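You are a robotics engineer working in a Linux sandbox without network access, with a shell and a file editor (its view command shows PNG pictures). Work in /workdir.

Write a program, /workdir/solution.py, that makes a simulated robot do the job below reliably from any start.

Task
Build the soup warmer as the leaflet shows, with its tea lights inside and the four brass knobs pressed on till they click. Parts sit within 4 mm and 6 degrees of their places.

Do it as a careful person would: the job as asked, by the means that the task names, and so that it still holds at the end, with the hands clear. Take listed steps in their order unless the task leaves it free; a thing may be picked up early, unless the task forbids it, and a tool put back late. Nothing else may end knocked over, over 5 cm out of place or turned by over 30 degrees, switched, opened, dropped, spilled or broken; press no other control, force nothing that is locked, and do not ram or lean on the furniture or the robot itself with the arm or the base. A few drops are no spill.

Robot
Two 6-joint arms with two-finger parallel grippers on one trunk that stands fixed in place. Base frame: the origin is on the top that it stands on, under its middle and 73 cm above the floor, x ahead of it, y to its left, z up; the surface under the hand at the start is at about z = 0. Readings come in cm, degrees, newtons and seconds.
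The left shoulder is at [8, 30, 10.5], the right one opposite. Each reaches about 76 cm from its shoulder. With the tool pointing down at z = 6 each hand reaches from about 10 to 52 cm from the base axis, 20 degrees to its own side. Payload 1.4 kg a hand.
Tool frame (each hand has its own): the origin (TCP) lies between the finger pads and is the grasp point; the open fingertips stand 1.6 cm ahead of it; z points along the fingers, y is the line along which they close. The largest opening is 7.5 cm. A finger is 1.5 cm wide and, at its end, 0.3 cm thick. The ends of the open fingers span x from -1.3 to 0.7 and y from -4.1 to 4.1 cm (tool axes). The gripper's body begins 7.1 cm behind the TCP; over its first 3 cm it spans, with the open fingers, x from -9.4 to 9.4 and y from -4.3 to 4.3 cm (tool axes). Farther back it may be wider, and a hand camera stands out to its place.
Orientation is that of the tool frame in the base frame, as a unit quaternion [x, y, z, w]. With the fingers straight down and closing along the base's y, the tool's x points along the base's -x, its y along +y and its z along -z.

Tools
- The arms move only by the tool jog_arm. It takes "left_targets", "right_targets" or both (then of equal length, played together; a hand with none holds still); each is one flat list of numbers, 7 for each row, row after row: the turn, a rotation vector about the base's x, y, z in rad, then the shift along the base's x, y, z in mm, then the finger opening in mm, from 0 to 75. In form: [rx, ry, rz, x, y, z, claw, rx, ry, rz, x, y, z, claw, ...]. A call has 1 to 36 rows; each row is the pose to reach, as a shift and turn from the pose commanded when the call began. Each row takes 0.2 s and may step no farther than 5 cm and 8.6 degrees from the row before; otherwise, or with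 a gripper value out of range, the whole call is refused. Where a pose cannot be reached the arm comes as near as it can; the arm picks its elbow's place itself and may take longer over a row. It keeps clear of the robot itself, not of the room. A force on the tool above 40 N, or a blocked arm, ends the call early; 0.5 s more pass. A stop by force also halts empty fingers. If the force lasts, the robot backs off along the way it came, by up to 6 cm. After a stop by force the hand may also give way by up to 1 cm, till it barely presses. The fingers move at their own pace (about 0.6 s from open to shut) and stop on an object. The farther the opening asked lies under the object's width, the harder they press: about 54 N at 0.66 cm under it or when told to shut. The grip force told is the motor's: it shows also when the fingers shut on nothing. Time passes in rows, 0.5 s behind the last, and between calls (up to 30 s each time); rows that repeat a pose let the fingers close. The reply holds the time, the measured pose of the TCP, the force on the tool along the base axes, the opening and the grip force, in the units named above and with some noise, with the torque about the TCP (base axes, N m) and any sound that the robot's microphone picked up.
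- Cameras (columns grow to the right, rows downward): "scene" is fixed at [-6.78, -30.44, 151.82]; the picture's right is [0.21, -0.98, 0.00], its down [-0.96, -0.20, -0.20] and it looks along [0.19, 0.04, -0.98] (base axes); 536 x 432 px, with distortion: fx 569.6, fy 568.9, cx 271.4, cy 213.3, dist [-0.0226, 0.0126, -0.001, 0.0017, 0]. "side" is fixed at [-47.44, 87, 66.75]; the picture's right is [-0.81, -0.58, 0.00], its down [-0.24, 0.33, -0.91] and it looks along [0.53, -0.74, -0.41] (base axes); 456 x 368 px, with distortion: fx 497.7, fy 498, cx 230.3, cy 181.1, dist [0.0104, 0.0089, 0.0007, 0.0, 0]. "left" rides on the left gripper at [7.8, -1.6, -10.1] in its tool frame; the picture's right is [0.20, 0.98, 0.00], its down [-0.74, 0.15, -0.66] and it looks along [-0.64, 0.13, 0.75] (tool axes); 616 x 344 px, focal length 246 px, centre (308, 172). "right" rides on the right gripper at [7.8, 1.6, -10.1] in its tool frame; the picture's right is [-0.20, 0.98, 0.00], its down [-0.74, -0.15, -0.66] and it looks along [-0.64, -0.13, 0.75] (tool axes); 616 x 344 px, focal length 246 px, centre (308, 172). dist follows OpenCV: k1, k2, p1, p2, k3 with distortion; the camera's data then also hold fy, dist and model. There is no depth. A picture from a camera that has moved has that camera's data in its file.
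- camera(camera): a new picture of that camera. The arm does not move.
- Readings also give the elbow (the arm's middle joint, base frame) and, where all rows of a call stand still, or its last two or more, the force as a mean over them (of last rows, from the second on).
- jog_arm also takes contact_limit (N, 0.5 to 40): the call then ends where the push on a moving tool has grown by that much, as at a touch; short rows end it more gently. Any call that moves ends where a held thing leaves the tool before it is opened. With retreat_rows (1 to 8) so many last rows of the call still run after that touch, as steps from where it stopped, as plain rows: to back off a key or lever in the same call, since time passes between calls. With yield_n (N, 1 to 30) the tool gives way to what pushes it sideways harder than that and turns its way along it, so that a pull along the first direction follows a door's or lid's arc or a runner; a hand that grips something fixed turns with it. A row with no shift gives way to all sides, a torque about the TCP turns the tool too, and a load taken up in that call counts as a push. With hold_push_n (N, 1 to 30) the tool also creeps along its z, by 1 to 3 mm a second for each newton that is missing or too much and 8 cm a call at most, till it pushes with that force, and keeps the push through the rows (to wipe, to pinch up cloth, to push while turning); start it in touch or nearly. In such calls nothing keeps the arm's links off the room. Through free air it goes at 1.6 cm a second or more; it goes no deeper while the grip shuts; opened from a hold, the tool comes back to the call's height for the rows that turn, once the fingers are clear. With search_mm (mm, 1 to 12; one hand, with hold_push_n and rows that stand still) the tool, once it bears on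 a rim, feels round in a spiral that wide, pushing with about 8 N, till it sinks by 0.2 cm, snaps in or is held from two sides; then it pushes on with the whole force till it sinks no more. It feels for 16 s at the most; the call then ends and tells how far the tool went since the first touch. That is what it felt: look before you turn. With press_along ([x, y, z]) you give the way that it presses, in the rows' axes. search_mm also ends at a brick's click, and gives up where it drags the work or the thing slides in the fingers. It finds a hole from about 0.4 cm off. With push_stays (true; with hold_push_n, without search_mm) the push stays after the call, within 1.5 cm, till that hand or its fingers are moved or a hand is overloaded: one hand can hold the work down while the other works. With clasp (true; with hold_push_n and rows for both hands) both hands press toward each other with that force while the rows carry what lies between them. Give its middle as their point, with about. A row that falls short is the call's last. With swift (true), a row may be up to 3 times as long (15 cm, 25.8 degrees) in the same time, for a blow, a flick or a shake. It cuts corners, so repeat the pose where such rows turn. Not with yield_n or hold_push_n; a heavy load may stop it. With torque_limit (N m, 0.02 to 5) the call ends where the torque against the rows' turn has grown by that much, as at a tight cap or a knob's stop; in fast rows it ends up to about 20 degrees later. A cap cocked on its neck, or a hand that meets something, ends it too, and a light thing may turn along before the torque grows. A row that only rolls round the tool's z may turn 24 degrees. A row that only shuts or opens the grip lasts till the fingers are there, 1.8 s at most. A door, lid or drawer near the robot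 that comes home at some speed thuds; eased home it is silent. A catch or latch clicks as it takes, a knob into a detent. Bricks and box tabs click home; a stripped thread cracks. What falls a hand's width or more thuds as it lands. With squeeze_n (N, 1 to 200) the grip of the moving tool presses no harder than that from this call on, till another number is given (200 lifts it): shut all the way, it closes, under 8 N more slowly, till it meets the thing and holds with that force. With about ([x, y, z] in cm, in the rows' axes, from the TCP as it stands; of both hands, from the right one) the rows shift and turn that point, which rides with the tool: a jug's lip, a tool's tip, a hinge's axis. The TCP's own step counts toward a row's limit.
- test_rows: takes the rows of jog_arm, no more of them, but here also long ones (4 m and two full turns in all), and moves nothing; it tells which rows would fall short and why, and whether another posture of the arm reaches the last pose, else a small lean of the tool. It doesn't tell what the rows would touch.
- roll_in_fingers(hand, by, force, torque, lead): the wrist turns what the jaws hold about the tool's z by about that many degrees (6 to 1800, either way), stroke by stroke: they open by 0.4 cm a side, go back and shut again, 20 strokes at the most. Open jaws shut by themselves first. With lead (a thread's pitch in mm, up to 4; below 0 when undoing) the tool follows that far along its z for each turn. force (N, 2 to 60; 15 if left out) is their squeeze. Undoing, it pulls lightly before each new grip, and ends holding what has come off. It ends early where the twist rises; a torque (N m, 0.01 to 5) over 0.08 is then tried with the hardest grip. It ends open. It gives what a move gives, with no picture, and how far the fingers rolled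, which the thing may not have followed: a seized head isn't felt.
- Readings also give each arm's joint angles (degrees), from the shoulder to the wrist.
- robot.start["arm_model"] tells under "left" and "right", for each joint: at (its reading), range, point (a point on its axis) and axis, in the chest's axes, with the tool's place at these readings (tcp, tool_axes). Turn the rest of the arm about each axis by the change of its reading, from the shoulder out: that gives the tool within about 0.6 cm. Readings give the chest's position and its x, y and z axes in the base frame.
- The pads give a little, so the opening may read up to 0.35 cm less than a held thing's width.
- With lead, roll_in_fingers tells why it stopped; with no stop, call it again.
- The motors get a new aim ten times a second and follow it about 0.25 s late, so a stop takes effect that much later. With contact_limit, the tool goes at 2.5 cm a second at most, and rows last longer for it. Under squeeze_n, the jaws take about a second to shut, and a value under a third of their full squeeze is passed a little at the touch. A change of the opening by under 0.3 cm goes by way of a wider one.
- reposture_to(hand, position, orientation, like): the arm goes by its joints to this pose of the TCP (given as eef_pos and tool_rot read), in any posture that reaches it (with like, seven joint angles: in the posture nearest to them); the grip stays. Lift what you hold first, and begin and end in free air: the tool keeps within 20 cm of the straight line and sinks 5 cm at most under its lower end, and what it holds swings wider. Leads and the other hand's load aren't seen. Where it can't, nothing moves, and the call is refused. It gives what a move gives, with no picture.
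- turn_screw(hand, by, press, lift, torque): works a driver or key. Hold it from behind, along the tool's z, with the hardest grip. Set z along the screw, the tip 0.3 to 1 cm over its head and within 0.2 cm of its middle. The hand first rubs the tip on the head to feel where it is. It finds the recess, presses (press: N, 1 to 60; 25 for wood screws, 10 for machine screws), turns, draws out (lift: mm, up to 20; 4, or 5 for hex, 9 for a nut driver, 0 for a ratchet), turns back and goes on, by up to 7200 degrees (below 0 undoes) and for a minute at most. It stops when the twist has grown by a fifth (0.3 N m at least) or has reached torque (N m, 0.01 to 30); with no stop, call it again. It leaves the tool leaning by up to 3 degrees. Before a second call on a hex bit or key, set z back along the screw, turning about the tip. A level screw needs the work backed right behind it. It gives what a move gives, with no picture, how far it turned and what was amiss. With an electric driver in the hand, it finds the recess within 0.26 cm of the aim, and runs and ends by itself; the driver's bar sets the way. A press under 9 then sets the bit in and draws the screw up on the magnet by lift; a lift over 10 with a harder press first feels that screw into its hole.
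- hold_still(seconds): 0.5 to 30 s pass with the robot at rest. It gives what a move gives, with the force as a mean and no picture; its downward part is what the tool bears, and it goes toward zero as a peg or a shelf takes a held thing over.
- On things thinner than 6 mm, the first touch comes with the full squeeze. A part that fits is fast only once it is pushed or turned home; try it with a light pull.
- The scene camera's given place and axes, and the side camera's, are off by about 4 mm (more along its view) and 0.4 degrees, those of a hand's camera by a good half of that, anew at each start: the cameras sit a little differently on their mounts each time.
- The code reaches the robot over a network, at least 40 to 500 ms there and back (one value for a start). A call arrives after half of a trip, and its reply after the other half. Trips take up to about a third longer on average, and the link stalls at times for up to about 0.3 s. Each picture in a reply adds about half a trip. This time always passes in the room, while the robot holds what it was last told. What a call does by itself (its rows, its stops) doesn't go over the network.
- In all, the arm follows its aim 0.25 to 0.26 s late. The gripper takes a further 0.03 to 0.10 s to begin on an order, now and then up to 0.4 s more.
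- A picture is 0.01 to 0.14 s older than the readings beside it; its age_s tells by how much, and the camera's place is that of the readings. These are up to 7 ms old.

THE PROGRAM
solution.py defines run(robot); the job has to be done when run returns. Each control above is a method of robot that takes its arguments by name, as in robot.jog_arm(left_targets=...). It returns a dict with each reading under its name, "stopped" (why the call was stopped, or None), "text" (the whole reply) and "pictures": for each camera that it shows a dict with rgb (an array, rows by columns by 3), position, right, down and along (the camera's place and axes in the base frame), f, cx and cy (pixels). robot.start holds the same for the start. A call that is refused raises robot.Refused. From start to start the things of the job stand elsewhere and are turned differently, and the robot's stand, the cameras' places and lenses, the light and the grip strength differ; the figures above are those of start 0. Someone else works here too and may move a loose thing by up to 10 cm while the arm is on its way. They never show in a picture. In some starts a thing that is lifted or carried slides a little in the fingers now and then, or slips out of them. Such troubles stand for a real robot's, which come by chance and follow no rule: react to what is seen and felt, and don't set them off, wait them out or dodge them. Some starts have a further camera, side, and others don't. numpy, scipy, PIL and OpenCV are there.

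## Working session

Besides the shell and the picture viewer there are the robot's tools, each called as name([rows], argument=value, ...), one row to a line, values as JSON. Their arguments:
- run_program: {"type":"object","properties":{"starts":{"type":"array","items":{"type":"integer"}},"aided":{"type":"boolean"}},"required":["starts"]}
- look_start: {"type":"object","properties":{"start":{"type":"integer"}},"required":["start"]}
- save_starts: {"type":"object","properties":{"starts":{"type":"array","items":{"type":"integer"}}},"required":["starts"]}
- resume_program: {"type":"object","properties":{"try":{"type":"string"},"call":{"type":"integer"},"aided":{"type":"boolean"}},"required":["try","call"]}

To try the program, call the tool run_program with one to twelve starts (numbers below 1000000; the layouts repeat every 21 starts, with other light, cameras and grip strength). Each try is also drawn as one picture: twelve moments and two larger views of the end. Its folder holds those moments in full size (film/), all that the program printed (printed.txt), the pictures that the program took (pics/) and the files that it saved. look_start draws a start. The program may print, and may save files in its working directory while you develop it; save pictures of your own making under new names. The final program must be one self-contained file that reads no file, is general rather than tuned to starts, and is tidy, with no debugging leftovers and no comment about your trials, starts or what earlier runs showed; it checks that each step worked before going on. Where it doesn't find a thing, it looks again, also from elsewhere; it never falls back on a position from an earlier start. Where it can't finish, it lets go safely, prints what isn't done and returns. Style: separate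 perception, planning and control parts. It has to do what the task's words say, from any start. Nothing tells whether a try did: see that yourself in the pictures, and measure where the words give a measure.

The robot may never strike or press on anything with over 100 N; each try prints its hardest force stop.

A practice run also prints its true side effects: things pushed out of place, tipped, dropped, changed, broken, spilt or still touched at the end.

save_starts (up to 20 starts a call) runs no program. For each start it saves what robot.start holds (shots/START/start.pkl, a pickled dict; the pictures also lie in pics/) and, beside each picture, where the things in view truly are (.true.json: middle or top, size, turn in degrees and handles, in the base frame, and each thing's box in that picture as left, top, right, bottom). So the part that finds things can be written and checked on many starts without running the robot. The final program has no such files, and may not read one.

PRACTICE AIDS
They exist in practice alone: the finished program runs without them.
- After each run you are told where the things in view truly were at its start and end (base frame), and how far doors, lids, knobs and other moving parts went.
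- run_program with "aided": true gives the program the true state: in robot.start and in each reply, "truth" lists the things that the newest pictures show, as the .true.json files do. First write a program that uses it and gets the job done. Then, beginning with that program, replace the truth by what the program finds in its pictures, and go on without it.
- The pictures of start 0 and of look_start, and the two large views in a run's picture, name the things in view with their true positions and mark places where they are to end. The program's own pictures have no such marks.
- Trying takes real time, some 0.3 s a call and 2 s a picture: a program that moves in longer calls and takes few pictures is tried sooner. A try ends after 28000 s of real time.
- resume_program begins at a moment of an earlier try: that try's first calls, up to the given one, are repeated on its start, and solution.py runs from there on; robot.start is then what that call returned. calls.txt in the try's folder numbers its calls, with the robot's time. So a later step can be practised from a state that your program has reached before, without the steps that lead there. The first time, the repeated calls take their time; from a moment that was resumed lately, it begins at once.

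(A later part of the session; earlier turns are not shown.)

```bash
cd /workdir; cat src/30_views.py src/40_survey.py
```

```text
# =====================================================================================
# PERCEPTION: pictures, and shapes fitted to the edges in them
# =====================================================================================

CUES = {
    "dark": lambda r, g, b: -np.log(np.maximum(np.maximum(r, g), b) + 15) / 2,
    "bright": lambda r, g, b: np.log(np.minimum(np.minimum(r, g), b) + 15),
    "grey": lambda r, g, b: 4 * (b - r) / (r + g + b + 30),
    "wood": lambda r, g, b: 2 * (r - b) / (r + g + b + 30),
    "brass": lambda r, g, b: 3 * (g - b) / (r + g + b + 30),
    "red": lambda r, g, b: 2 * (r - g) / (r + g + b + 30),
}
LOOKS = {"white": ("bright", "grey"), "iron": ("grey", "bright", "dark"), "any": ("dark", "bright"),
         "glaze": ("red", "dark", "bright")}

Fit = namedtuple("Fit", "frame support count doubt information")


def sample(image, pixels):
    pixels = pixels.astype(np.float32)
    return cv2.remap(image, pixels[..., 0], pixels[..., 1], cv2.INTER_CUBIC, borderMode=cv2.BORDER_REPLICATE)


def camera_pose(picture):
    axes = np.transpose([picture["right"], picture["down"], picture["along"]])
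    return pose(picture["position"], Rotation.from_matrix(axes).as_matrix())


class View:
    """A picture, the pose it was taken from, and a mask of the pixels that the robot covers."""

    def __init__(self, picture):
        self.colours = cv2.GaussianBlur(picture["rgb"].astype(np.float32), (0, 0), 0.6)
        self.frame = camera_pose(picture)
        self.focal = np.array([picture["f"], picture.get("fy", picture["f"])])
        self.centre = np.array([picture["cx"], picture["cy"]])
        self.distortion = picture.get("dist")
        self.covered = np.zeros(self.colours.shape[:2], np.uint8)
        self.cues = {}

    @property
    def eye(self):
        return self.frame[:3, 3]

    def cue(self, name):
        if name not in self.cues:
            self.cues[name] = CUES[name](*cv2.split(self.colours))
        return self.cues[name]

    def project(self, points):
        """Pixels of points; those behind the camera land far outside the picture."""
        local = (points - self.eye) @ self.frame[:3, :3]
        flat = np.where(local[..., 2:] > 1, local[..., :2] / np.maximum(local[..., 2:], 1), 9.0)
        if self.distortion is not None:
            k1, k2, p1, p2, k3 = self.distortion
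            x, y = flat[..., 0], flat[..., 1]
            r = np.minimum(x * x + y * y, 1.0)
            flat = flat * (1 + r * (k1 + r * (k2 + r * k3)))[..., None] + np.stack(
                [2 * p1 * x * y + p2 * (r + 2 * x * x), p1 * (r + 2 * y * y) + 2 * p2 * x * y], -1)
        return flat * self.focal + self.centre

    def cover(self, points, border):
        """Mask the convex hull of some points."""
        hull = cv2.convexHull(np.round(self.project(points)).astype(np.int32))
        cv2.fillConvexPoly(self.covered, hull, 1)
        cv2.polylines(self.covered, [hull], True, 1, 2 * border)

    def cover_balls(self, centres, radii):
        depths = (centres - self.eye) @ self.frame[:3, 2]
        for pixel, radius, depth in zip(np.round(self.project(centres)).astype(int).tolist(), radii, depths):
            if depth > 1.5 * radius:
                cv2.circle(self.covered, pixel, round(radius * self.focal[0] / depth), 1, -1)

    def sees(self, points, hiders=()):
        """Which points are in the picture, and behind neither the robot nor a hider (shape, frame)."""
        pixels = np.round(self.project(points)).astype(int)
        seen = ((pixels > 3) & (pixels < np.array(self.covered.shape[::-1]) - 4)).all(1)
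        seen[seen] = self.covered[pixels[seen, 1], pixels[seen, 0]] == 0
        for shape, frame in hiders:
            rays, middle = unit(points - self.eye), frame[:3, 3] - self.eye
            near = seen & (middle @ middle - (rays @ middle) ** 2 < shape.radius ** 2)
            if near.any():
                seen[near] = ~shape.hides(carry(inverse(frame), self.eye), carry(inverse(frame), points[near]))
        return seen

    def edges(self, shape, frame, reach, hiders):
        """Seeks the shape's edges within reach pixels of where the frame puts them.

        Gives for each edge point its pixels of travel per step of the frame, how far off
        the edge was found, and whether it was found at all.
        """
        points, tangents, outward, looks = shape.outline(carry(inverse(frame), self.eye), 1 / self.focal[0])
        points = carry(frame, points)
        keep = self.sees(points, hiders)
        if not keep.any():
            return np.zeros((0, 6)), np.zeros(0), np.zeros(0, bool)
        points, looks, pixels = points[keep], looks[keep], self.project(points[keep])
        travel = (self.project(points[:, None] + np.eye(3) * 1e-3) - pixels[:, None]) * 1e3
        along, out = (np.einsum("ni,nij->nj", way[keep] @ frame[:3, :3].T, travel) for way in (tangents, outward))
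        normals = unit(along[:, ::-1] * (-1, 1))
        normals *= np.sign((normals * out).sum(1, keepdims=True))
        steps = np.arange(-reach - 2, reach + 2.1, 0.5)
        lines = pixels[:, None] + steps[:, None] * normals[:, None]
        colours = sample(self.colours, lines)
        sharpness = np.linalg.norm(colours[:, 5:-3] - colours[:, 3:-5], axis=2)
        contrast = np.zeros_like(sharpness)
        for look in set(looks):
            chosen = looks == look
            values = [sample(self.cue(name), lines[chosen]) for name in LOOKS.get(look, [look])]
            contrast[chosen] = np.max([value[:, 1:-7] - value[:, 7:-1] for value in values], axis=0)
        before, here, after = sharpness[:, :-2], sharpness[:, 1:-1], sharpness[:, 2:]
        merit = np.clip(contrast[:, 1:-1] / 0.25, 0, 1) * np.sqrt(here) * (here >= before) * (here >= after)
        merit *= 1 - 0.4 * (steps[5:-5] / reach) ** 2
        best = np.arange(len(merit)), merit.argmax(1)
        bend = before[best] - 2 * here[best] + after[best] - 1e-6
        offsets = steps[5:-5][best[1]] + 0.5 * np.clip((before[best] - after[best]) / (2 * bend), -0.5, 0.5)
        pull = np.einsum("nij,nj->ni", travel, normals)
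        found = (contrast[:, 1:-1][best] > 0.1) & (merit[best] > 1)
        return np.c_[pull, np.cross(points - frame[:3, 3], pull)], offsets, found


def fit(shape, guess, views, spread, reach, hiders=(), axes=None):
    """The shape's pose that best suits the views, each of several views being allowed a small shift of its own.

    Spread says how far off the guess may be along and about its own or the given axes (cm and degrees).
    """
    axes = (guess if axes is None else axes)[:3, :3]
    prior = block_diag(np.kron(np.eye(2), axes.T) / (np.array(spread) * (1, 1, 1, DEG, DEG, DEG))[:, None],
                       np.eye(3 * len(views)) / (0.12 if len(views) > 1 else 0.001))
    frame, shifts = guess, np.zeros((len(views), 3))
    for reach in [r for r in (30, 20, 12, 8, 5, 3, 2, 2) if r <= reach]:
        slopes, offsets, found = zip(*(view.edges(shape, shifted(frame, shift), reach, hiders) for view, shift in zip(views, shifts)))
        slopes = np.hstack([np.vstack(slopes), block_diag(*(part[:, :3] for part in slopes))])
        offsets, found = np.concatenate(offsets), np.concatenate(found)
        drift, step = prior @ np.r_[gap(guess, frame), shifts.ravel()], np.zeros(len(prior))
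        for scale in np.geomspace(reach, max(0.4, reach / 5), 6):
            weighted = slopes.T * found / (1 + ((offsets - slopes @ step) / scale) ** 2)
            information = weighted @ slopes
            step = np.linalg.solve(information + prior.T @ prior, weighted @ offsets - prior.T @ drift)
        frame, shifts = nudged(frame, step[:6]), shifts + step[6:].reshape(-1, 3)
    support = np.sum(found / (1 + ((offsets - slopes @ step) / 0.7) ** 4)) / max(len(found), 1)
    doubt = math.sqrt(np.trace(np.linalg.inv(information + prior.T @ prior)[:3, :3]))
    return Fit(frame, support, len(found), doubt, information[:6, :6])


# =====================================================================================
# PERCEPTION: finding things on a map of the table that is laid out from the pictures
# =====================================================================================

CELL = 0.3
MAP = np.stack(np.meshgrid(np.arange(-6, 66, CELL), np.arange(-80, 80, CELL), [0.0], indexing="ij"), -1)[:, :, 0]

# What marks a round kind out: the weights of log red, green and blue in its cue, five radii from its core
# outward, the cue's fall across its edge, the unevenness that it may have, and its excess over the table.
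Sign = namedtuple("Sign", "weights radii fall unevenness excess least")
SIGNS = {CUPS: Sign((1, -1, 0), (1.2, 1.6, 2.0, 2.6, 3.2), 0.25, 2, 0.3, 0.55),
         LIGHTS: Sign((-2.5, 0, 3.5), (0.7, 1.1, 1.5, 1.9, 2.3), 0.15, 0.3, 0, 0.7),
         KNOBS: Sign((0, 1, -1), (0, 0.3, 0.6, 1.3, 1.8), 0.25, 2, 0.3, 0.7)}


def lay_flat(view, image, heights, hiders=()):
    """A map of an image of the view as if all things lay at these heights, and where on it the view can tell."""
    points = MAP + UP * np.asarray(heights)[..., None]
    steep = np.linalg.norm((points - view.eye)[..., :2], axis=-1) < 1.5 * (view.eye[2] - points[..., 2])
    seen = np.zeros(MAP.shape[:2], bool)
    seen[steep] = view.sees(points[steep], hiders)
    return sample(image, view.project(points)), seen


def mean_under(values, seen, stencil, share):
    """The mean of the seen values under a stencil at each cell; not-a-number where too few are seen."""
    stencil = stencil.astype(np.float32) / stencil.sum()
    total, weight = (cv2.filter2D(layer, -1, stencil, borderType=cv2.BORDER_CONSTANT) for layer in (values * seen, seen))
    return total / np.where(weight > share, weight, np.nan)


def peaks(scores, least, spacing):
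    """The cells at which the scores peak, the highest first."""
    scores, found = np.nan_to_num(scores, nan=-9), []
    while len(found) < 10 and scores.max() > least:
        found.append(np.unravel_index(scores.argmax(), scores.shape))
        scores[np.linalg.norm(MAP - MAP[found[-1]], axis=-1) < spacing] = -9
    return found


def seek(views, shape, height, cue, yaws, band, spacing=15):
    """Poses at which the shape's cross-section at a height stands out from a band round it, the best first."""
    layers = [lay_flat(view, view.cue(cue), height) for view in views]
    seen = sum(layer[1].astype(np.float32) for layer in layers)
    values, seen = sum(layer[0] * layer[1] for layer in layers) / np.maximum(seen, 1), np.minimum(seen, 1)
    reach = math.ceil((shape.radius + band[1]) / CELL)
    points = np.mgrid[-reach:reach + 1, -reach:reach + 1, 0:1][..., 0].transpose(1, 2, 0) * CELL
    level = np.clip(0, shape.low[2] + 0.1, shape.high[2] - 0.1)
    scores = []
    for yaw in yaws:
        distances = shape.distance(carry(pose(UP * level, yaw=-yaw), points.reshape(-1, 3))).reshape(points.shape[:2])
        inside, round_it = distances < CELL / 2, (distances > band[0]) & (distances < band[1])
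        scores.append(np.nan_to_num(mean_under(values, seen, inside, 0.6) - mean_under(values, seen, round_it, 0.5), nan=-9))
    best, turns = np.max(scores, 0), np.argmax(scores, 0)
    return [pose(MAP[cell] + UP * (height - level), yaw=yaws[turns[cell]]) for cell in peaks(best, 0.05, spacing)]


def find(views, shape, guesses, hiders=()):
    """The level pose near one of the first guesses at which the shape's edges show best, or None."""
    fits = [fit(shape, guess, views, (1, 1, 0.01, 0.01, 0.01, 3), 5, hiders) for guess in guesses[:3]]
    fits = [found for found in fits if found.support > 0.55 and found.count > 120]
    return max(fits, key=lambda found: found.support).frame if fits else None


def spot_scores(logs, bare, sign):
    """How much each cell of a map of log colours looks like the middle of a round part.

    Bare marks the cells of the table itself. The score is not-a-number where too little is seen.
    """
    values, rays = logs @ np.float32(sign.weights), []
    for way in circle(12):
        core, inner, edge, beyond, outer = (
            cv2.warpAffine(values, np.c_[np.eye(2), -way[1::-1] * radius / CELL], values.shape[::-1], borderValue=np.nan)
            for radius in sign.radii)
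        fall = np.fmax(edge - outer, (inner + edge - beyond - outer) / 2)
        rays.append(np.clip(fall / sign.fall, -0.5, 1) - np.minimum(abs(core - inner) / sign.unevenness, 1))
    count = np.isfinite(rays).sum(0)
    scores = np.nansum(rays, 0) / np.sqrt(12 * np.where(count < 7, np.nan, count))
    if bare.sum() > 300:
        cores = mean_under(np.nan_to_num(values), np.float32(np.isfinite(values)), np.ones((5, 5)), 0.01)
        scores -= np.clip((np.median(values[bare]) + sign.excess - cores) / 0.3, 0, 1)
    return scores


class Chart:
    """Keeps the world's list of round parts up to date with every picture of the table."""

    def __init__(self, world):
        self.world, self.rejected, self.lenience = world, [], 0
        self.scores = {kind: np.full(MAP.shape[:2], np.nan) for kind in SIGNS}

    def add(self, view, trust):
        """Blends a view in; trust is its share against what was seen before."""
        world, ground = self.world, self.world.ground(MAP)
        hiders = [solid for solid in world.hiders() if not isinstance(solid[0], Lathe)] + world.built()
        colours, seen = lay_flat(view, view.colours, ground + 1.5, hiders)
        seen &= world.on_table(MAP, 0.5)
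        logs = np.where(seen[..., None], np.log(np.maximum(colours, 0) + 15), np.float32(np.nan))
        for kind, old in self.scores.items():
            if world.empty_seats(kind):
                new = np.where(world.on_table(MAP, 2), spot_scores(logs, seen & (ground == 0), SIGNS[kind]), np.nan)
                self.scores[kind] = np.where(np.isnan(old), new, np.where(np.isnan(new), old, old + trust * (new - old)))
        self.list_spots()

    def forget(self, thing):
        """Notes that a part is not at its place any more."""
        self.world.loose = [other for other in self.world.loose if other is not thing]
        if thing.kind.round:
            self.scores[thing.kind][np.linalg.norm((MAP - thing.frame[:3, 3])[..., :2], axis=-1) < 1.8] = 0
            self.list_spots()

    def reject(self, thing):
        """Notes that a spot turned out to hold no such part; the second time it is given up."""
        self.rejected.append(thing)
        self.forget(thing)

    def unseen(self, kind, place):
        """The share of the table round a place that no picture has shown."""
        near = (np.linalg.norm(MAP - place, axis=-1) < 12) & self.world.on_table(MAP, 2)
        return np.isnan(self.scores[kind][near]).mean()

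    def list_spots(self):
        """Lists the likeliest spots of each kind, as many as there are parts still to be found."""
        world = self.world
        world.loose = [thing for thing in world.loose if thing.examined or not thing.kind.round]
        for kind, scores in self.scores.items():
            for cell in peaks(scores, SIGNS[kind].least - self.lenience, 2.5):
                frame = resting(kind, MAP[cell], np.eye(3), world)
                room = min(shape.distance(carry(inverse(other), frame[None, :3, 3]))[0] for shape, other in world.hiders())
                misses = sum(thing.kind is kind and apart(frame, thing.frame) < 2.5 for thing in self.rejected)
                if room > 0.4 * kind.shape.high[0] and misses < 2 and len(world.of_kind(kind)) < len(world.empty_seats(kind)):
                    world.loose.append(Thing(kind, frame))


def resting(kind, place, attitude, world):
    """The pose of a round part that rests at a place on the table in some attitude."""
    height = world.ground(np.array([place]))[0] - (kind.shape.skin @ attitude[2]).min()
    return pose((place[0], place[1], height), attitude)


def fit_round(thing, views, world):
    """Fits a round part near where it was spotted, trying every way in which it can stand, lean or lie."""
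    kind, hiders, place, fits = thing.kind, world.hiders(thing), thing.frame[:3, 3], []
    at_a_step = np.ptp(world.ground(place + circle(12) * (kind.shape.high[0] + 1))) > 0
    for lean, ways in [(0, 1), (22, 6)] + [(180, 1), (90, 8), (158, 4)] * (kind is KNOBS):
        slack, handicap = 0.01 if ways == 1 else 12, 0 if lean % 90 == 0 else 0.04 if at_a_step else 0.15
        for way in circle(ways):
            guess = resting(kind, place, turn(way * lean * DEG), world)
            found = fit(kind.shape, guess, views, (0.7, 0.7, 0.5, slack, slack, 0.01), 20, hiders)
            fits.append((found.support - handicap, found))
    return max(fits, key=lambda pair: pair[0])[1]


def fit_level(thing, views, world):
    """Fits a tile or the grate, which rests level near where it was seen."""
    shape, hiders = thing.kind.shape, world.hiders(thing)
    rough = fit(shape, thing.frame, views, (1.5, 1.5, 0.01, 0.01, 0.01, 3), 20, hiders)
    return fit(shape, rough.frame, views, (0.3, 0.3, 0.3, 0.3, 0.3, 1), 5, hiders)


def levelled(frame, height):
    return pose((*frame[:2, 3], height), yaw=yaw_of(frame))


def find_base(views):
    """The base's pose as the views show it, or None."""
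    guesses = seek(views, BASE_HULL, 1.3, "dark", np.arange(0, 180, 6) * DEG, (0.6, 2))
    return find(views, BASE, [levelled(guess, 0) for guess in guesses])


def find_grate(views):
    return find(views, GRATE, seek(views, GRATE, 2.4, "grey", np.arange(0, 180, 3) * DEG, (0.5, 1.4)))


def find_stock(views, world):
    """Enters the grate, the rack of tiles, the boards under them and the leaflet; tells whether all were found."""
    grate = find_grate(views)
    rack = find(views, RACK, seek(views, RACK, 3.7, "grey", np.arange(-120, -59, 3) * DEG, (1.7, 2.5)))
    if grate is None or rack is None:
        return False
    world.loose.append(Thing(GRATES, grate))
    world.loose += [Thing(LONG_TILES if half > 7 else SHORT_TILES, rack @ pose((x, y, 0))) for x, y, half in RACK_PLACES]
    world.boards = [fit(BOARD, pose((frame[0, 3] - 6, frame[1, 3], 0)), views, (0.5, 0.5, 0.01, 0.01, 0.01, 1), 3).frame
                    for frame in (grate, rack)]
    world.middle = (world.boards[0][:3, 3] + world.boards[1][:3, 3]) / 2
    world.fixtures = [(CLIPS, rack), (LEAFLET, pose(world.middle + (15.5, 0, 0), LEAFLET_LEAN))]
    return True


def refit_board(board, views, world):
    found = fit(BOARD, board, views, (0.3, 0.3, 0.05, 0.01, 0.01, 0.3), 12, world.hiders())
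    return levelled(found.frame, 0) if found.support > 0.5 and found.count > 25 else board


def refit_base(view, world, part):
    """The base's pose as one close view shows it past a part (shape, frame), or None if the view belies it."""
    for spread, reach in ((0.3, 8), (1, 20)):
        found = fit(BASE, world.base, [view], np.array([1, 1, 0.7, 1, 1, 2]) * spread, reach, world.parts() + [part])
        if found.support > 0.45 or found.count < 20:
            if found.doubt < 0.12:
                world.base = levelled(found.frame, 0)
            return found.frame
    return None


def fit_held(shape, held, view, tool, world):
    """A held part's pose in the tool's frame, allowing that it may have slid or swung between the pads."""
    hiders = [(BASE, world.base)]
    found = fit(shape, tool @ held, [view], (0.12, 0.12, 0.12, 1, 2, 1), 5, hiders, tool)
    slid = fit(shape, tool @ held, [view], (0.6, 0.12, 0.6, 1, 8, 1), 20, hiders, tool)
    return inverse(tool) @ (slid if slid.support > found.support + 0.1 else found).frame


def shows_seated(view, world, kind, seat):
    """Whether a view shows a part of this kind at a seat, which is given in the base's frame."""
    base = refit_base(view, world, (kind.shape, world.base @ seat))
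    if base is None:
        return False
    found = fit(kind.shape, base @ seat, [view], (0.2, 0.2, 0.2, 3, 3, 0.01 if kind.round else 1), 8,
                [(BASE, base)] + [solid for solid in world.built() if not isinstance(solid[0], Lathe)])
    error = gap(base @ seat, found.frame)
    return found.support > 0.5 and found.count > (40 if kind.round else 120) and (
        norm(error[:3]) < 0.3 and norm(error[3:]) < 4.5 * DEG)


def highest_foot(kind, frame):
    """How high the higher end of a part is over its seat, given its pose in the seat's frame."""
    return carry(frame, [kind.shape.high * (x, y, 0) for x, y in CORNERS])[:, 2].max() if not kind.round else frame[2, 3]
```

```bash
cd /workdir; cat src/50_kinematics.py src/60_planning.py
```

```text
# =====================================================================================
# THE ROBOT'S BUILD: kinematics, the hand's shape and the correction of the readings
# =====================================================================================

MOUNTS = {"left": pose([7.81, -1.62, -9.98], turn(np.radians([-34.39, -27.98, 74.65]))),
          "right": pose([7.81, 1.62, -10.14], turn(np.radians([-29.5, -36.28, 96.78])))}
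FINGER_TIP = np.array([(0.95, 0, 1.3), (0.5, 0, 1.6), (-0.4, 0, 1.45), (-1.7, 0, -0.45), (-3.0, 0, -2.2), (1.2, 0, -1.9),
                       (0.95, 0.25, 1.3), (0.5, 0.25, 1.6), (-0.4, 0.25, 1.45), (-3.0, 0.75, -2.2), (1.2, 0.7, -1.9)])
FINGER_ROOT = np.array([(-3.0, 0, -2.2), (1.2, 0, -1.9), (-3.0, 0.75, -2.2), (1.2, 0.7, -1.9), (1.0, 2.45, -5.3),
                        (-4.5, 2.4, -5.3), (1.0, 2.45, -7.0), (1.0, 0, -7.0), (-9.0, 0, -6.6), (-9.0, 2.4, -6.6)])


def hand_view(picture, hand, opening):
    """A view from a hand's camera with the fingers and the gripper's body masked."""
    view = View(picture)
    told, view.frame = view.frame, MOUNTS[hand]
    for side, part in itertools.product((-1, 1), (FINGER_TIP, FINGER_ROOT)):
        view.cover((part + (0, opening / 2, 0)) * (1, side, 1), 5)
    view.cover(np.array([(x, y * 6.0, z) for x in (1.2, -9) for y in (-1, 1) for z in (-6.3, -7.5)]), 5)
    view.frame = told
    return view


def hand_balls(hand, opening):
    """Balls (x, y, z, radius) in the tool's frame that fill the fingers, the gripper and its camera."""
    balls = []
    for z, back, thickness in ((1.4, -0.75, 0.3), (0.8, -1.15, 0.35), (0.1, -1.5, 0.45), (-0.8, -2.0, 0.6),
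                               (-1.8, -2.8, 0.8), (-3.0, -3.6, 1.4), (-4.3, -4.6, 2.1), (-5.8, -7.6, 2.6)):
        radius = thickness / 2
        for x in np.linspace(back + radius, 1.0 - radius, max(3, round((1.0 - back) / max(0.7, 1.5 * radius)))):
            balls += [(x, side * (opening / 2 + radius), z, radius) for side in (-1, 1)]
    balls += [(x, y, -8.0, 1.6) for x in (-7.8, -5.2, -2.6, 0) for y in (-3.2, -1.1, 1.1, 3.2)]
    balls += [(-4.4, 0, z, 3.6) for z in (-11.5, -14, -16.6)]
    side = np.sign(MOUNTS[hand][1, 3])
    return np.array(balls + [(x, side * x / 5, -11, 1.3) for x in (1.5, 3.5, 5.5)] + [(8.6, side * 1.7, -10.9, 2.1)])


def held_balls(shape, held):
    """Balls that fill a part held at that pose in the tool's frame."""
    radius = min(shape.high - shape.low) / 2
    spans = [np.linspace(low + radius, high - radius, 1 + math.ceil((high - low - 2 * radius - 0.01) / 1.5))
             for low, high in zip(shape.low, shape.high)]
    points = np.array(list(itertools.product(*spans)))
    points = points[shape.distance(points) < 0]
    return np.c_[carry(held, points), np.full(len(points), radius)]


def link_balls(places):
    """Centres and radii of balls along the upper arm (the first six), the forearm and the wrist."""
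    shoulder, elbow, wrist, hub = places.transpose(1, 0, 2)
    centres = [shoulder + (elbow - shoulder) * share for share in np.linspace(0, 1, 6)]
    centres += [elbow + (wrist - elbow) * share for share in np.linspace(0.2, 1, 5)] + [(wrist + hub) / 2]
    return np.stack(centres, 1), np.array([5.0, 4.4, 3.8, 3.8, 4.0, 4.8, 4.0, 3.5, 3.5, 3.5, 4.0, 3.8])


def body_balls(limb, joints, balls):
    """Centres and radii of all the balls of an arm, the hand's first."""
    tools, places = limb.forward(joints)
    links, radii = link_balls(places)
    hand = balls[:, :3] @ tools[:, :3, :3].transpose(0, 2, 1) + tools[:, None, :3, 3]
    return np.concatenate([hand, links], 1), np.r_[balls[:, 3], radii]


class Chain:
    """One arm as its motors tell it: a swivel, three parallel joints, a side swing and a roll."""

    JOINTS = [0, 1, 3, 4, 5, 6]
    SQUARE = np.radians([0, 0, 90, 90, 90, 0])

    def __init__(self, model, chest):
        self.limits = np.radians(model["range"])[self.JOINTS]
        points, axes = np.array(model["point"])[self.JOINTS] + chest, unit(np.array(model["axis"])[self.JOINTS])
        tool = pose(np.array(model["tcp"]) + chest, Rotation.from_matrix(np.array(model["tool_axes"]).T).as_matrix())
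        for i, change in enumerate(self.SQUARE - np.radians(model["at"])[self.JOINTS]):
            move = pose(points[i], turn(axes[i] * change)) @ pose(-points[i])
            points[i + 1:], axes[i + 1:], tool = carry(move, points[i + 1:]), axes[i + 1:] @ move[:3, :3].T, move @ tool
        self.signs = np.sign([axes[0, 2], axes[1, 1], axes[2, 1], axes[3, 1], axes[4, 0], axes[5, 2]])
        self.foot = np.array([points[0, 0], points[0, 1], 0.0])
        hub = np.array([points[5, 0], points[5, 1], points[4, 2]])
        self.links = np.diff([self.foot, points[1], points[2], points[3], hub], axis=0) * (1, 0, 1)
        self.down = tool_rotation(0, 0)
        self.hub = self.down.T @ (hub - tool[:3, 3])

    def _frames(self, joints):
        angles = (np.atleast_2d(joints) - self.SQUARE) * self.signs
        swivel, pitches = axis_turns(2, angles[:, 0]), np.cumsum(angles[:, 1:4], axis=1)
        frames = [swivel] + [swivel @ axis_turns(1, pitches[:, i]) for i in range(3)]
        places = self.foot + np.cumsum([frame @ link for frame, link in zip(frames, self.links)], axis=0)
        tools = np.tile(np.eye(4), (len(angles), 1, 1))
        tools[:, :3, :3] = frames[3] @ axis_turns(0, angles[:, 4]) @ axis_turns(2, angles[:, 5]) @ self.down
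        tools[:, :3, 3] = places[3] - tools[:, :3, :3] @ self.hub
        return tools, places, frames[3]

    def forward(self, joints):
        """Tool poses, and the places of shoulder, elbow, wrist and hub, for rows of joint angles."""
        tools, places, _ = self._frames(joints)
        return tools, places.transpose(1, 0, 2)

    def loads(self, joints):
        """Gravity's torque (N m) on each joint."""
        tools, places, wrist = self._frames(joints)
        centres = [(places[0] + places[1]) / 2, (places[1] + places[2]) / 2, places[3], tools[:, :3] @ (-4, 0, -11, 1)]
        torques = np.zeros((len(tools), 6))
        for i, axis in enumerate((1, 1, 1, 0)):
            moment = sum(weight * (centre - places[i]) for weight, centre in zip((14, 10, 4.5, 10)[i:], centres[i:]))
            torques[:, i + 1] = (np.cross(UP, moment) * wrist[:, :, axis]).sum(1) / 100
        return torques * self.signs

    def solve(self, tools):
        """Joint angles for a stack of tool poses (not-a-number where the arm is too short)."""
        tools = np.reshape(tools, (-1, 4, 4))
        hub = tools[:, :3, 3] + tools[:, :3, :3] @ self.hub - self.foot
        swivel = np.arctan2(hub[:, 1], hub[:, 0])
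        rest = axis_turns(2, -swivel) @ tools[:, :3, :3] @ self.down.T
        swing, total = -np.arcsin(np.clip(rest[:, 1, 2], -1, 1)), np.arctan2(rest[:, 0, 2], rest[:, 2, 2])
        roll = np.arctan2(rest[:, 1, 0], rest[:, 1, 1])
        riser, upper, fore, drop = self.links[:, 2] + 1j * self.links[:, 0]
        wrist = hub[:, 2] + 1j * np.hypot(hub[:, 0], hub[:, 1]) - riser - drop * np.exp(1j * total)
        cosine = (abs(wrist) ** 2 - abs(upper) ** 2 - abs(fore) ** 2) / (2 * abs(upper) * abs(fore))
        elbow = np.arccos(np.where(abs(cosine) < 1, cosine, np.nan)) - np.angle(fore / upper)
        shoulder = np.angle(wrist) - np.angle(upper + fore * np.exp(1j * elbow))
        return np.c_[swivel, shoulder, elbow, total - shoulder - elbow, swing, roll] * self.signs + self.SQUARE

    def margin(self, joints):
        """How far each posture is from the nearest joint limit."""
        joints = np.atleast_2d(joints)
        return np.nan_to_num(np.minimum(joints - self.limits[:, 0], self.limits[:, 1] - joints).min(1), nan=-9.0)


class Limb:
    """One arm as it truly is: the chain with corrections learnt from its camera's sightings of the base.

    The corrections are the joints' offsets, their give under load, the camera's seat and the foot's place.
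    """

    PRIOR = np.r_[np.radians([0] * 6 + [0, 0.07, 0.05, 0.5, 0.6, 0]), np.zeros(10), -0.6 * DEG]
    SPREAD = np.r_[np.radians([1, 1, 1.5, 2.5, 1.5, 2, 0.01, 0.05, 0.05, 0.2, 0.2, 0.01]),
                   [0.2] * 3, [0.3 * DEG] * 3, [1.5, 1.0, 0.4], [0.4 * DEG] * 2]
    JITTER = np.diag(np.r_[[0.04] * 3, [0.1 * DEG] * 3] ** 2)

    def __init__(self, hand, chain):
        self.hand, self.chain, self.sightings = hand, chain, []
        self.adopt(np.zeros(len(self.PRIOR)))

    def adopt(self, values):
        self.values, self.offsets, self.give = values, values[:6], values[6:12]
        self.mount = nudged(MOUNTS[self.hand], values[12:18])
        self.stand = pose(self.chain.foot + values[18:21], turn(np.r_[values[21:], 0])) @ pose(-self.chain.foot)

    def forward(self, joints):
        tools, places = self.chain.forward(joints + self.offsets + self.give * self.chain.loads(joints))
        return self.stand @ tools, carry(self.stand, places)

    def tool(self, joints):
        return self.forward(joints)[0][0]

    def solve(self, tools):
        joints = self.chain.solve(inverse(self.stand) @ tools) - self.offsets
        return joints - self.give * self.chain.loads(joints)

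    def note(self, joints, camera, found):
        """Keeps a fit of the base that was made with the camera taken to be at that pose."""
        scatter = np.linalg.inv(found.information + np.eye(6) * 1e-3) * 4 + self.JITTER
        self.sightings.append((joints, inverse(camera) @ found.frame, np.linalg.cholesky(np.linalg.inv(scatter)).T))

    def misfits(self, base):
        if not self.sightings:
            return np.zeros(0)
        joints, seen, weights = map(np.array, zip(*self.sightings))
        frames = self.forward(joints)[0] @ self.mount @ seen
        return np.ravel([weight @ gap(base, frame) for weight, frame in zip(weights, frames)])


def calibrate(limbs, base):
    """Fits the arms' corrections and the base's place on the table to all sightings; gives that place."""
    spread = np.r_[np.tile(Limb.SPREAD, len(limbs)), 0.4, 0.4, 2 * DEG]
    values = prior = np.r_[np.tile(Limb.PRIOR, len(limbs)), base[:2, 3], yaw_of(base)]

    def misfits(trial):
        for limb, share in zip(limbs, np.split(trial[:-3], len(limbs))):
            limb.adopt(share)
        return np.concatenate([limb.misfits(pose((*trial[-3:-1], 0), yaw=trial[-1])) for limb in limbs])

    for _ in range(3):
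        errors = misfits(values)
        slopes = np.transpose([misfits(values + step * 0.01) - errors for step in np.diag(spread)]) / 0.01
        step, drift = np.zeros(len(values)), (values - prior) / spread
        for scale in (100, 10, 4, 3):
            weighted = slopes.T / (1 + ((errors + slopes @ step) / scale) ** 2)
            step = -np.linalg.solve(weighted @ slopes + np.eye(len(values)), weighted @ errors + drift)
        values = values + step * spread
    misfits(values)
    return pose((*values[-3:-1], 0), yaw=values[-1])


# =====================================================================================
# PLANNING: clearance, paths, viewpoints and grasps
# =====================================================================================

Move = namedtuple("Move", "cost hand thing grip pick place index")

HOVER = 3.5
FOLDED, RESTING = np.radians([0, -35, 115, 80, 90, 0]), np.radians([0, -20, 100, 85, 90, 0])
SWIVEL = np.eye(6)[0] * DEG


def ball_gaps(centres, radii, others, other_radii):
    distances = np.linalg.norm(centres[:, :, None] - others[..., None, :, :], axis=-1)
    return (distances - radii[:, None] - other_radii).min((1, 2))


def rise(tools):
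    """The way up that lies in the plane of the fingers."""
    closing = tools[..., :3, 1]
    return unit(UP - closing * closing[..., 2:])


def raised(tools, height):
    tools = np.array(tools)
    tools[..., :3, 3] += rise(tools) * height
    return tools


class Planner:
    """Plans for one arm at a time, while the other one rests."""

    FAR = 3.0
    PACE = np.array([35, 35, 25, 20, 20, 12])

    def __init__(self, limbs, world):
        self.limbs, self.world = limbs, world
        self.random = np.random.default_rng(0)
        self.barred = {hand: [] for hand in HANDS}
        self.rests = {hand: FOLDED for hand in HANDS}
        self.daring = 0

    def choose_rests(self):
        """Each arm rests folded, and swung as far outward as there is room."""
        for hand in HANDS:
            postures = RESTING + np.outer(np.arange(0, -76, -5), SWIVEL)
            free = self.clearance(hand, postures, hand_balls(hand, 7.5)) > 2
            self.rests[hand] = postures[max(0, np.cumprod(free).sum() - 1)]

    def self_clearance(self, hand, joints, centres, radii):
        """How far postures are from those in which the robot would meet itself, or has refused to go."""
        count, other = len(radii) - 12, self.limbs[HANDS[hand == "left"]]
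        least = ball_gaps(centres[:, :count], radii[:count], centres[:, count:count + 6], radii[count:count + 6]) - 0.5
        least = np.minimum(least, np.linalg.norm(centres[:, count + 5, :2], axis=1) - 15.5)
        close = np.linalg.norm(centres[:, 0] - other.chain.foot, axis=1) < 45
        if close.any():
            resting, sizes = body_balls(other, self.rests[other.hand][None], hand_balls(other.hand, 7.5)[-38::3])
            least[close] = np.minimum(least[close], ball_gaps(centres[close, ::-2], radii[::-2], resting[0], sizes) - 2.5)
        for posture in self.barred[hand]:
            least = np.minimum(least, 0.5 * np.linalg.norm((joints - posture) * self.PACE, axis=1) - 2.5)
        return least

    def clearance(self, hand, joints, balls, without=None):
        """The least distance of the arm from anything else, for each posture."""
        limb = self.limbs[hand]
        centres, radii = body_balls(limb, joints, balls)
        gaps = centres[..., 2] - radii
        low, high = centres.min((0, 1)), centres.max((0, 1))
        solids = [(shape, limb.stand @ frame, 0.5) for shape, frame in self.world.body]
        for shape, frame, margin in solids + [(*solid, 0) for solid in self.world.obstacles(without)]:
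            middle = frame[:3, 3]
            if norm(np.clip(middle, low, high) - middle) > shape.radius + 2 * self.FAR:
                continue
            local = carry(inverse(frame), centres)
            near = np.maximum(shape.low - local, local - shape.high).max(2) - radii < self.FAR
            if shape is ARM_FOOT:
                near[:, len(balls):] = False
            sizes = np.broadcast_to(radii, near.shape)[near]
            gaps[near] = np.minimum(gaps[near], shape.distance(local[near]) - sizes - margin)
        return np.minimum(np.minimum(self.self_clearance(hand, joints, centres, radii), gaps.min(1)), self.FAR)

    def rate(self, hand, tools, balls, heights=(0,), needed=0.1, without=None):
        """A cost for each tool pose, endless unless the hand can be there and at these heights over it."""
        limb, costs = self.limbs[hand], np.zeros(len(tools))
        for height in heights:
            joints = limb.solve(raised(tools, height))
            margin = limb.chain.margin(joints)
            costs[margin < 3 * DEG] = np.inf
            able = np.isfinite(costs)
            if not able.any():
                break
            joints, margin = joints[able], margin[able]
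            room = self.clearance(hand, joints, balls, without)
            strain = 0.5 * (joints[:, 4] - 90 * DEG) ** 2 + 0.1 * joints[:, 5] ** 2 + 2 * np.exp(-margin / (6 * DEG))
            strain += 2 * np.exp(-joints[:, 2] / (15 * DEG))
            costs[able] += np.where(room < needed - self.daring, np.inf, strain + 2 * np.exp((needed - np.maximum(room, -1)) / 0.4)) / len(heights)
        return costs

    def path(self, hand, start, goal, balls, without=None):
        """Postures that lead from start to goal in straight runs of the joints, or None."""
        limb, nodes = self.limbs[hand], [start, goal]
        for end in (start, goal):
            tool = limb.tool(end)
            inward = unit((limb.chain.foot - tool[:3, 3]) * (1, 1, 0))
            for up, back in ((3, 0), (6, 0), (11, 0), (4, 4), (8, 5), (13, 10), (8, -5)):
                nodes.append(limb.solve(shifted(tool, UP * up + inward * back))[0])
            for bend in ((-35, 115, 80), (-10, 95, 65), (10, 80, 55), (0, 70, 50)):
                nodes += [np.r_[end[0], np.radians(bend), 90 * DEG, roll] for roll in (0, end[5])]
        low, high = np.sort([start[0], goal[0]]) + (-0.3, 0.3)
        nodes += list(self.random.uniform(np.r_[low, np.radians([-35, 55, 30, 65, -90])],
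                                          np.r_[high, np.radians([25, 120, 85, 115, 90])], (40, 6)))
        nodes = np.array(nodes)
        nodes = nodes[(limb.chain.margin(nodes) > 2 * DEG) | (np.arange(len(nodes)) < 2)]
        rooms = self.clearance(hand, nodes, balls, without)
        nodes = nodes[(rooms > min(1.5, *rooms[:2])) | (np.arange(len(nodes)) < 2)]
        lengths = np.linalg.norm((nodes[:, None] - nodes[None]) * self.PACE, axis=2)
        costs, checked = lengths + 4, set()

        def is_free(a, b):
            postures = np.linspace(nodes[a], nodes[b], 2 + int(lengths[a, b] / 1.2))
            runs = [np.linalg.norm((postures - nodes[end]) * self.PACE, axis=1) for end in (0, 1)]
            needed = np.minimum(1.8, np.minimum(rooms[0] + 0.12 * runs[0], rooms[1] + 0.12 * runs[1]) - 0.1)
            return (self.clearance(hand, postures, balls, without) >= needed).all()

        while len(checked) < 400:
            before = dijkstra(costs, indices=0, return_predecessors=True)[1]
            if before[1] < 0:
                break
            route = [1]
            while route[0]:
                route.insert(0, before[route[0]])
            for a, b in zip(route, route[1:]):
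                fresh = (a, b) not in checked
                checked.add((a, b))
                if fresh and not is_free(a, b):
                    costs[a, b] = costs[b, a] = np.inf
                    break
            else:
                return nodes[route[1:]]
        return None

    def viewpoints(self, hand, target, ranges, marks, without=None):
        """Postures whose camera looks at target past the open fingers: their costs, joints and camera places.

        The cost grows with the range and with the share of the marks (points) that are hidden.
        """
        limb = self.limbs[hand]
        choices = np.array(list(itertools.product(np.arange(0, 360, 20), (-15, 0, 15, 30, 45), ranges)))
        tools = np.array([pose(target, tool_rotation(heading * DEG, pitch * DEG)) @ pose((0.12 * (5 - way), 0, -way))
                          for heading, pitch, way in choices])
        costs = self.rate(hand, tools, hand_balls(hand, 7.5), needed=1.5)
        costs += choices[:, 2] / ranges[0] + (choices[:, 1] / 40) ** 2
        able = np.isfinite(costs)
        costs, tools = costs[able], tools[able]
        eyes = (tools @ limb.mount)[:, :3, 3]
        hidden = np.zeros((len(eyes), len(marks)), bool)
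        for shape, frame in self.world.hiders(without):
            if norm(frame[:3, 3] - target) < shape.radius + 15:
                for i, mark in enumerate(carry(inverse(frame), marks)):
                    hidden[:, i] |= shape.hides(mark, carry(inverse(frame), eyes))
        return costs + (8 * hidden.mean(1) if len(marks) else 0), limb.solve(tools), eyes

    def placings(self, hand, frames, tool_grips, opening, heights, without=None):
        """For each grip the least cost of holding a part at one of the frames, and the frame that gives it."""
        tools = (frames[None] @ tool_grips[:, None]).reshape(-1, 4, 4)
        costs = 2 * (1 + tools[:, 2, 2]) + 4 * tools[:, 2, 1] ** 2
        costs[(abs(tools[:, 2, 1]) > 0.55) | (tools[:, 2, 2] > -0.4)] = np.inf
        able = np.isfinite(costs)
        if able.any():
            costs[able] += self.rate(hand, tools[able], hand_balls(hand, opening), heights, without=without)
        costs = costs.reshape(len(tool_grips), -1)
        return costs.min(1), frames[costs.argmin(1)]

    def picks(self, hand, thing, tool_grips):
        kind = thing.kind
        return self.placings(hand, thing.frame @ kind.spins, tool_grips, kind.opening, (0, HOVER / 2, HOVER + 0.5), thing)

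    def seatings(self, hand, kind, index, tool_grips):
        heights = (kind.drop, (kind.drop + kind.entry) / 2, kind.entry + 2)
        return self.placings(hand, self.world.seat(kind, index) @ kind.spins, tool_grips, kind.width + 0.8, heights)

    def direct_moves(self, things, indices):
        """The ways in which one hand can take one of the things straight to one of these seats, best first."""
        kind, moves = things[0].kind, []
        leverage = 0.3 * np.linalg.norm(kind.grips[:, :2, 3], axis=1) + 2 * (kind.grips[:, 2] @ (0.2, 0, 1, 1))
        for hand in HANDS:
            picks = {thing: self.picks(hand, thing, kind.grips) for thing in things}
            if not any(np.isfinite(costs).any() for costs, _ in picks.values()):
                continue
            for index in indices:
                costs, places = self.seatings(hand, kind, index, kind.grips)
                for thing, (pick_costs, frames) in picks.items():
                    total = pick_costs + costs + leverage
                    best = total.argmin()
                    if np.isfinite(total[best]):
                        moves.append(Move(total[best], hand, thing, kind.grips[best], frames[best], places[best], index))
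        return sorted(moves, key=lambda move: move.cost)

    def free_spots(self, thing):
        """Level places with room all round to set the thing down, the handiest first."""
        spots = np.array([(x, y, 0) for x in range(12, 42, 3) for y in range(-57, 58, 3)], float)
        spots[:, 2] = self.world.ground(spots)
        radius = norm(thing.kind.shape.high[:2])
        spots = spots[self.world.on_table(spots, 10) & (spots[:, 2] < PLATE_TOP)]
        level = (self.world.ground(spots[:, None] + circle(8) * (radius + 1)) == spots[:, 2:]).all(1)
        room = np.min([shape.distance(carry(inverse(frame), spots + UP * 1.5))
                       for shape, frame in self.world.hiders(thing)], axis=0) - radius
        reach = np.array([np.linalg.norm(spots - limb.chain.foot, axis=1) for limb in self.limbs.values()])
        costs = abs(reach - 27).min(0) / 8 + abs(spots[:, 1] - self.world.base[1, 3] / 2) / 12 - np.minimum(room, 8)
        chosen = []
        for i in np.argsort(costs):
            if level[i] and room[i] > 1.5 and all(norm(spots[i] - other) > 5 for other in chosen):
                chosen.append(spots[i])
        return chosen

    def settings(self, hand, thing, spot, lean, tool_grips):
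        """The costs and poses for letting go of a round thing just over a spot, its axis leaning that much."""
        attitude = turn([0, lean, 0])
        attitude = pose(UP * (0.15 - (thing.kind.shape.skin @ attitude[2]).min()), attitude)
        return self.placings(hand, pose(spot) @ thing.kind.spins @ attitude, tool_grips, thing.kind.opening, (0, HOVER), thing)

    def set_downs(self, thing, leans):
        """Moves that put a round thing on a free spot, one spot after another."""
        tool_grips = TURNING_GRIPS if tilt_of(thing.frame) > 50 * DEG else thing.kind.grips
        picks = {hand: self.picks(hand, thing, tool_grips) for hand in HANDS}
        for spot in self.free_spots(thing)[:30]:
            moves = []
            for (hand, (pick_costs, frames)), lean in itertools.product(picks.items(), leans):
                usable = np.flatnonzero(np.isfinite(pick_costs))
                if len(usable):
                    costs, places = self.settings(hand, thing, spot, lean * DEG, tool_grips[usable])
                    total = costs + pick_costs[usable] + abs(wrap(lean, 90)) / 10
                    best = total.argmin()
                    moves.append(Move(total[best], hand, thing, tool_grips[usable[best]], frames[usable[best]], places[best], None))
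            yield from sorted((move for move in moves if np.isfinite(move.cost)), key=lambda move: move.cost)[:1]

    def refuge(self, move, grip):
        """Where to set down a part whose move is given up: upright on a free spot if it is round, else where it lay."""
        for spot in self.free_spots(move.thing)[:10] if move.thing.kind.round else ():
            costs, places = self.settings(move.hand, move.thing, spot, 0, grip[None])
            if np.isfinite(costs[0]):
                return places[0]
        return shifted(move.pick, UP * 0.1)

    def detour(self, thing, indices, may_lay=True):
        """A move that stands the thing where it can go on to a seat, or else lays it on its side on the way there."""
        turning = tilt_of(thing.frame) > 50 * DEG
        for move in self.set_downs(thing, (0, -10, 10) if turning else (0,)):
            onward = self.direct_moves([Thing(thing.kind, pointed(move.place, UP))], indices)
            if onward and onward[0].cost < 3:
                return move._replace(cost=move.cost + onward[0].cost)
        for move in self.set_downs(thing, (90, -90, 100, -100)) if turning and may_lay else ():
            onward = self.detour(Thing(thing.kind, pointed(move.place, unit(move.place[:3, 2] * (1, 1, 0)))), indices, False)
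            if onward:
                return move._replace(cost=move.cost + onward.cost)
        return None

    def best_move(self, things, indices):
        moves = self.direct_moves(things, indices)
        if not things[0].kind.round:
            pairs = [(a.cost + b.cost, a) for a, b in itertools.combinations(moves, 2)
                     if a.thing is not b.thing and a.index != b.index]
            return min(pairs, key=lambda pair: pair[0])[1] if pairs else next(iter(moves), None)
        for thing in things if not moves or moves[0].cost > 3 else ():
            detour = self.detour(thing, indices)
            if detour:
                return detour if not moves or detour.cost < moves[0].cost - 0.3 else moves[0]
        return next(iter(moves), None)

    def next_move(self, things, indices):
        """The best move toward filling one of these seats, if need be one that brushes past things; or None."""
        for daring in (0, 0.3):
            self.daring = daring
            move = self.best_move(things, indices)
            if move:
                return move
        return None
```

```bash
cd /workdir; cat src/70_control.py
```

```text
# =====================================================================================
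# CONTROL: one arm's moves, corrected by its readings
# =====================================================================================

class Trouble(Exception):
    """A step did not go as planned."""


class NoWay(Trouble):
    """A move was found to be impossible before it began."""


def ramp(rows):
    """Shares of a way that gather speed at first and lose it at last, no step being over 1 / rows."""
    count = max(1, math.ceil(rows)) + 2
    speeds = np.minimum(np.minimum(np.arange(count), np.arange(count)[::-1]) + 1, 3)
    return np.cumsum(speeds) / speeds.sum()


class Arm:
    """Takes true tool poses and joint angles; "told" poses are those that the motors report."""

    ROW_SHIFT, ROW_TURN = 3.5, 7.5 * DEG

    def __init__(self, robot, limb):
        self.robot, self.limb, self.hand = robot, limb, limb.hand
        self.reading, self.opening, self.clicked = robot.start, 7.5, False

    def read(self, name):
        return self.reading[f"{self.hand}_{name}"]

    @property
    def told(self):
        return pose(self.read("eef_pos"), Rotation.from_quat(self.read("tool_rot")).as_matrix())

    @property
    def joints(self):
        return self.limb.chain.solve(self.told)[0]

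    @property
    def tool(self):
        return self.limb.tool(self.joints)

    @property
    def width(self):
        return self.read("grip_width")

    def targets(self, steps):
        rows = [np.r_[step[3:], 10 * step[:3], 10 * self.opening] for step in steps]
        return {f"{self.hand}_targets": np.ravel(rows).tolist()}

    def jog(self, steps, may_stop=False, **options):
        """Plays steps from where the tool is."""
        try:
            self.reading = self.robot.jog_arm(**self.targets(steps), **options)
        except self.robot.Refused as refusal:
            raise Trouble(f"a move of the {self.hand} arm was refused") from refusal
        self.clicked |= any(sound in str(self.reading.get("heard")) for sound in ("snap", "click"))
        if self.reading["stopped"] and not may_stop:
            raise Trouble(f"the {self.hand} arm {self.reading['stopped']}")

    def first_refused(self, route):
        """The first posture along a route in which the robot says that it would meet itself, or None."""
        legs = [self.joints, *route]
        postures = np.vstack([np.linspace(a, b, 1 + 36 // len(route))[1:] for a, b in zip(legs, legs[1:])])
        try:
            reply = self.robot.test_rows(**self.targets([gap(self.told, tool) for tool in self.limb.chain.forward(postures)[0]]))
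        except self.robot.Refused:
            return None
        row = re.search(r"\(row (\d+): the arm would meet", reply["text"])
        return postures[int(row[1]) - 1] if row else None

    def step_to(self, tool):
        joints = self.limb.solve(tool)
        if self.limb.chain.margin(joints)[0] < -DEG:
            raise Trouble("a pose is out of reach")
        return gap(self.told, self.limb.chain.forward(joints)[0][0])

    def sweep(self, goal):
        """Runs the joints straight to a posture."""
        for _ in range(4):
            start, told = self.joints, self.told
            tools = self.limb.chain.forward(np.linspace(start, goal, 9))[0]
            steps = np.array([gap(a, b) for a, b in zip(tools, tools[1:])])
            rows = 8 * max(np.linalg.norm(steps[:, :3], axis=1).max() / self.ROW_SHIFT,
                           np.linalg.norm(steps[:, 3:], axis=1).max() / self.ROW_TURN)
            share = min(1, 22 / max(rows, 1))
            tools = self.limb.chain.forward(start + ramp(rows * share)[:, None] * share * (goal - start))[0]
            self.jog([gap(told, tool) for tool in tools])
            if share == 1:
                break

    def slide(self, step, pace=2.0, **options):
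        """Moves the tool by a step in a straight line, at pace cm a row."""
        rows = max(norm(step[:3]) / pace, norm(step[3:]) / self.ROW_TURN)
        self.jog(ramp(min(rows, 34))[:, None] * step if rows > 1 else [step], **options)

    def glide(self, tool, pace=2.0, **options):
        self.slide(self.step_to(tool), pace, **options)

    def settle(self, tool, tolerance=0.06, tries=4):
        """Works the tool onto a pose against the joints' friction and sag, but not against what blocks it."""
        last = np.zeros(6)
        for _ in range(tries):
            step = self.step_to(tool)
            if max(norm(step[:3] * (1, 1, 0.5)), 8 * norm(step[3:])) < tolerance:
                break
            if step[2] < 0.1 and norm(step[:3]) > max(0.3, 5 * norm((step - last)[:3])):
                self.slide(-last)
                break
            last = step * (0.6 if step[:3] @ last[:3] < 0 else 1)
            self.slide(last)

    def rise(self, height):
        """Lifts the tool by that much, or as far as the arm can; a part that it leaves behind may halt it once."""
        tools = raised(np.array([self.tool] * 4), height * np.array([[1], [0.75], [0.5], [0.25]]))
        for tool in tools[self.limb.chain.margin(self.limb.solve(tools)) > 0][:1]:
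            self.glide(tool, may_stop=True)
            if self.reading["stopped"]:
                self.glide(tool)

    def fingers(self, opening, **options):
        self.opening = opening
        self.jog([np.zeros(6)], may_stop=True, **options)

    def press(self, force, **options):
        """Pushes straight down for a moment."""
        self.jog([np.zeros(6)] * 10, may_stop=True, hold_push_n=force, press_along=[0, 0, -1], **options)
```

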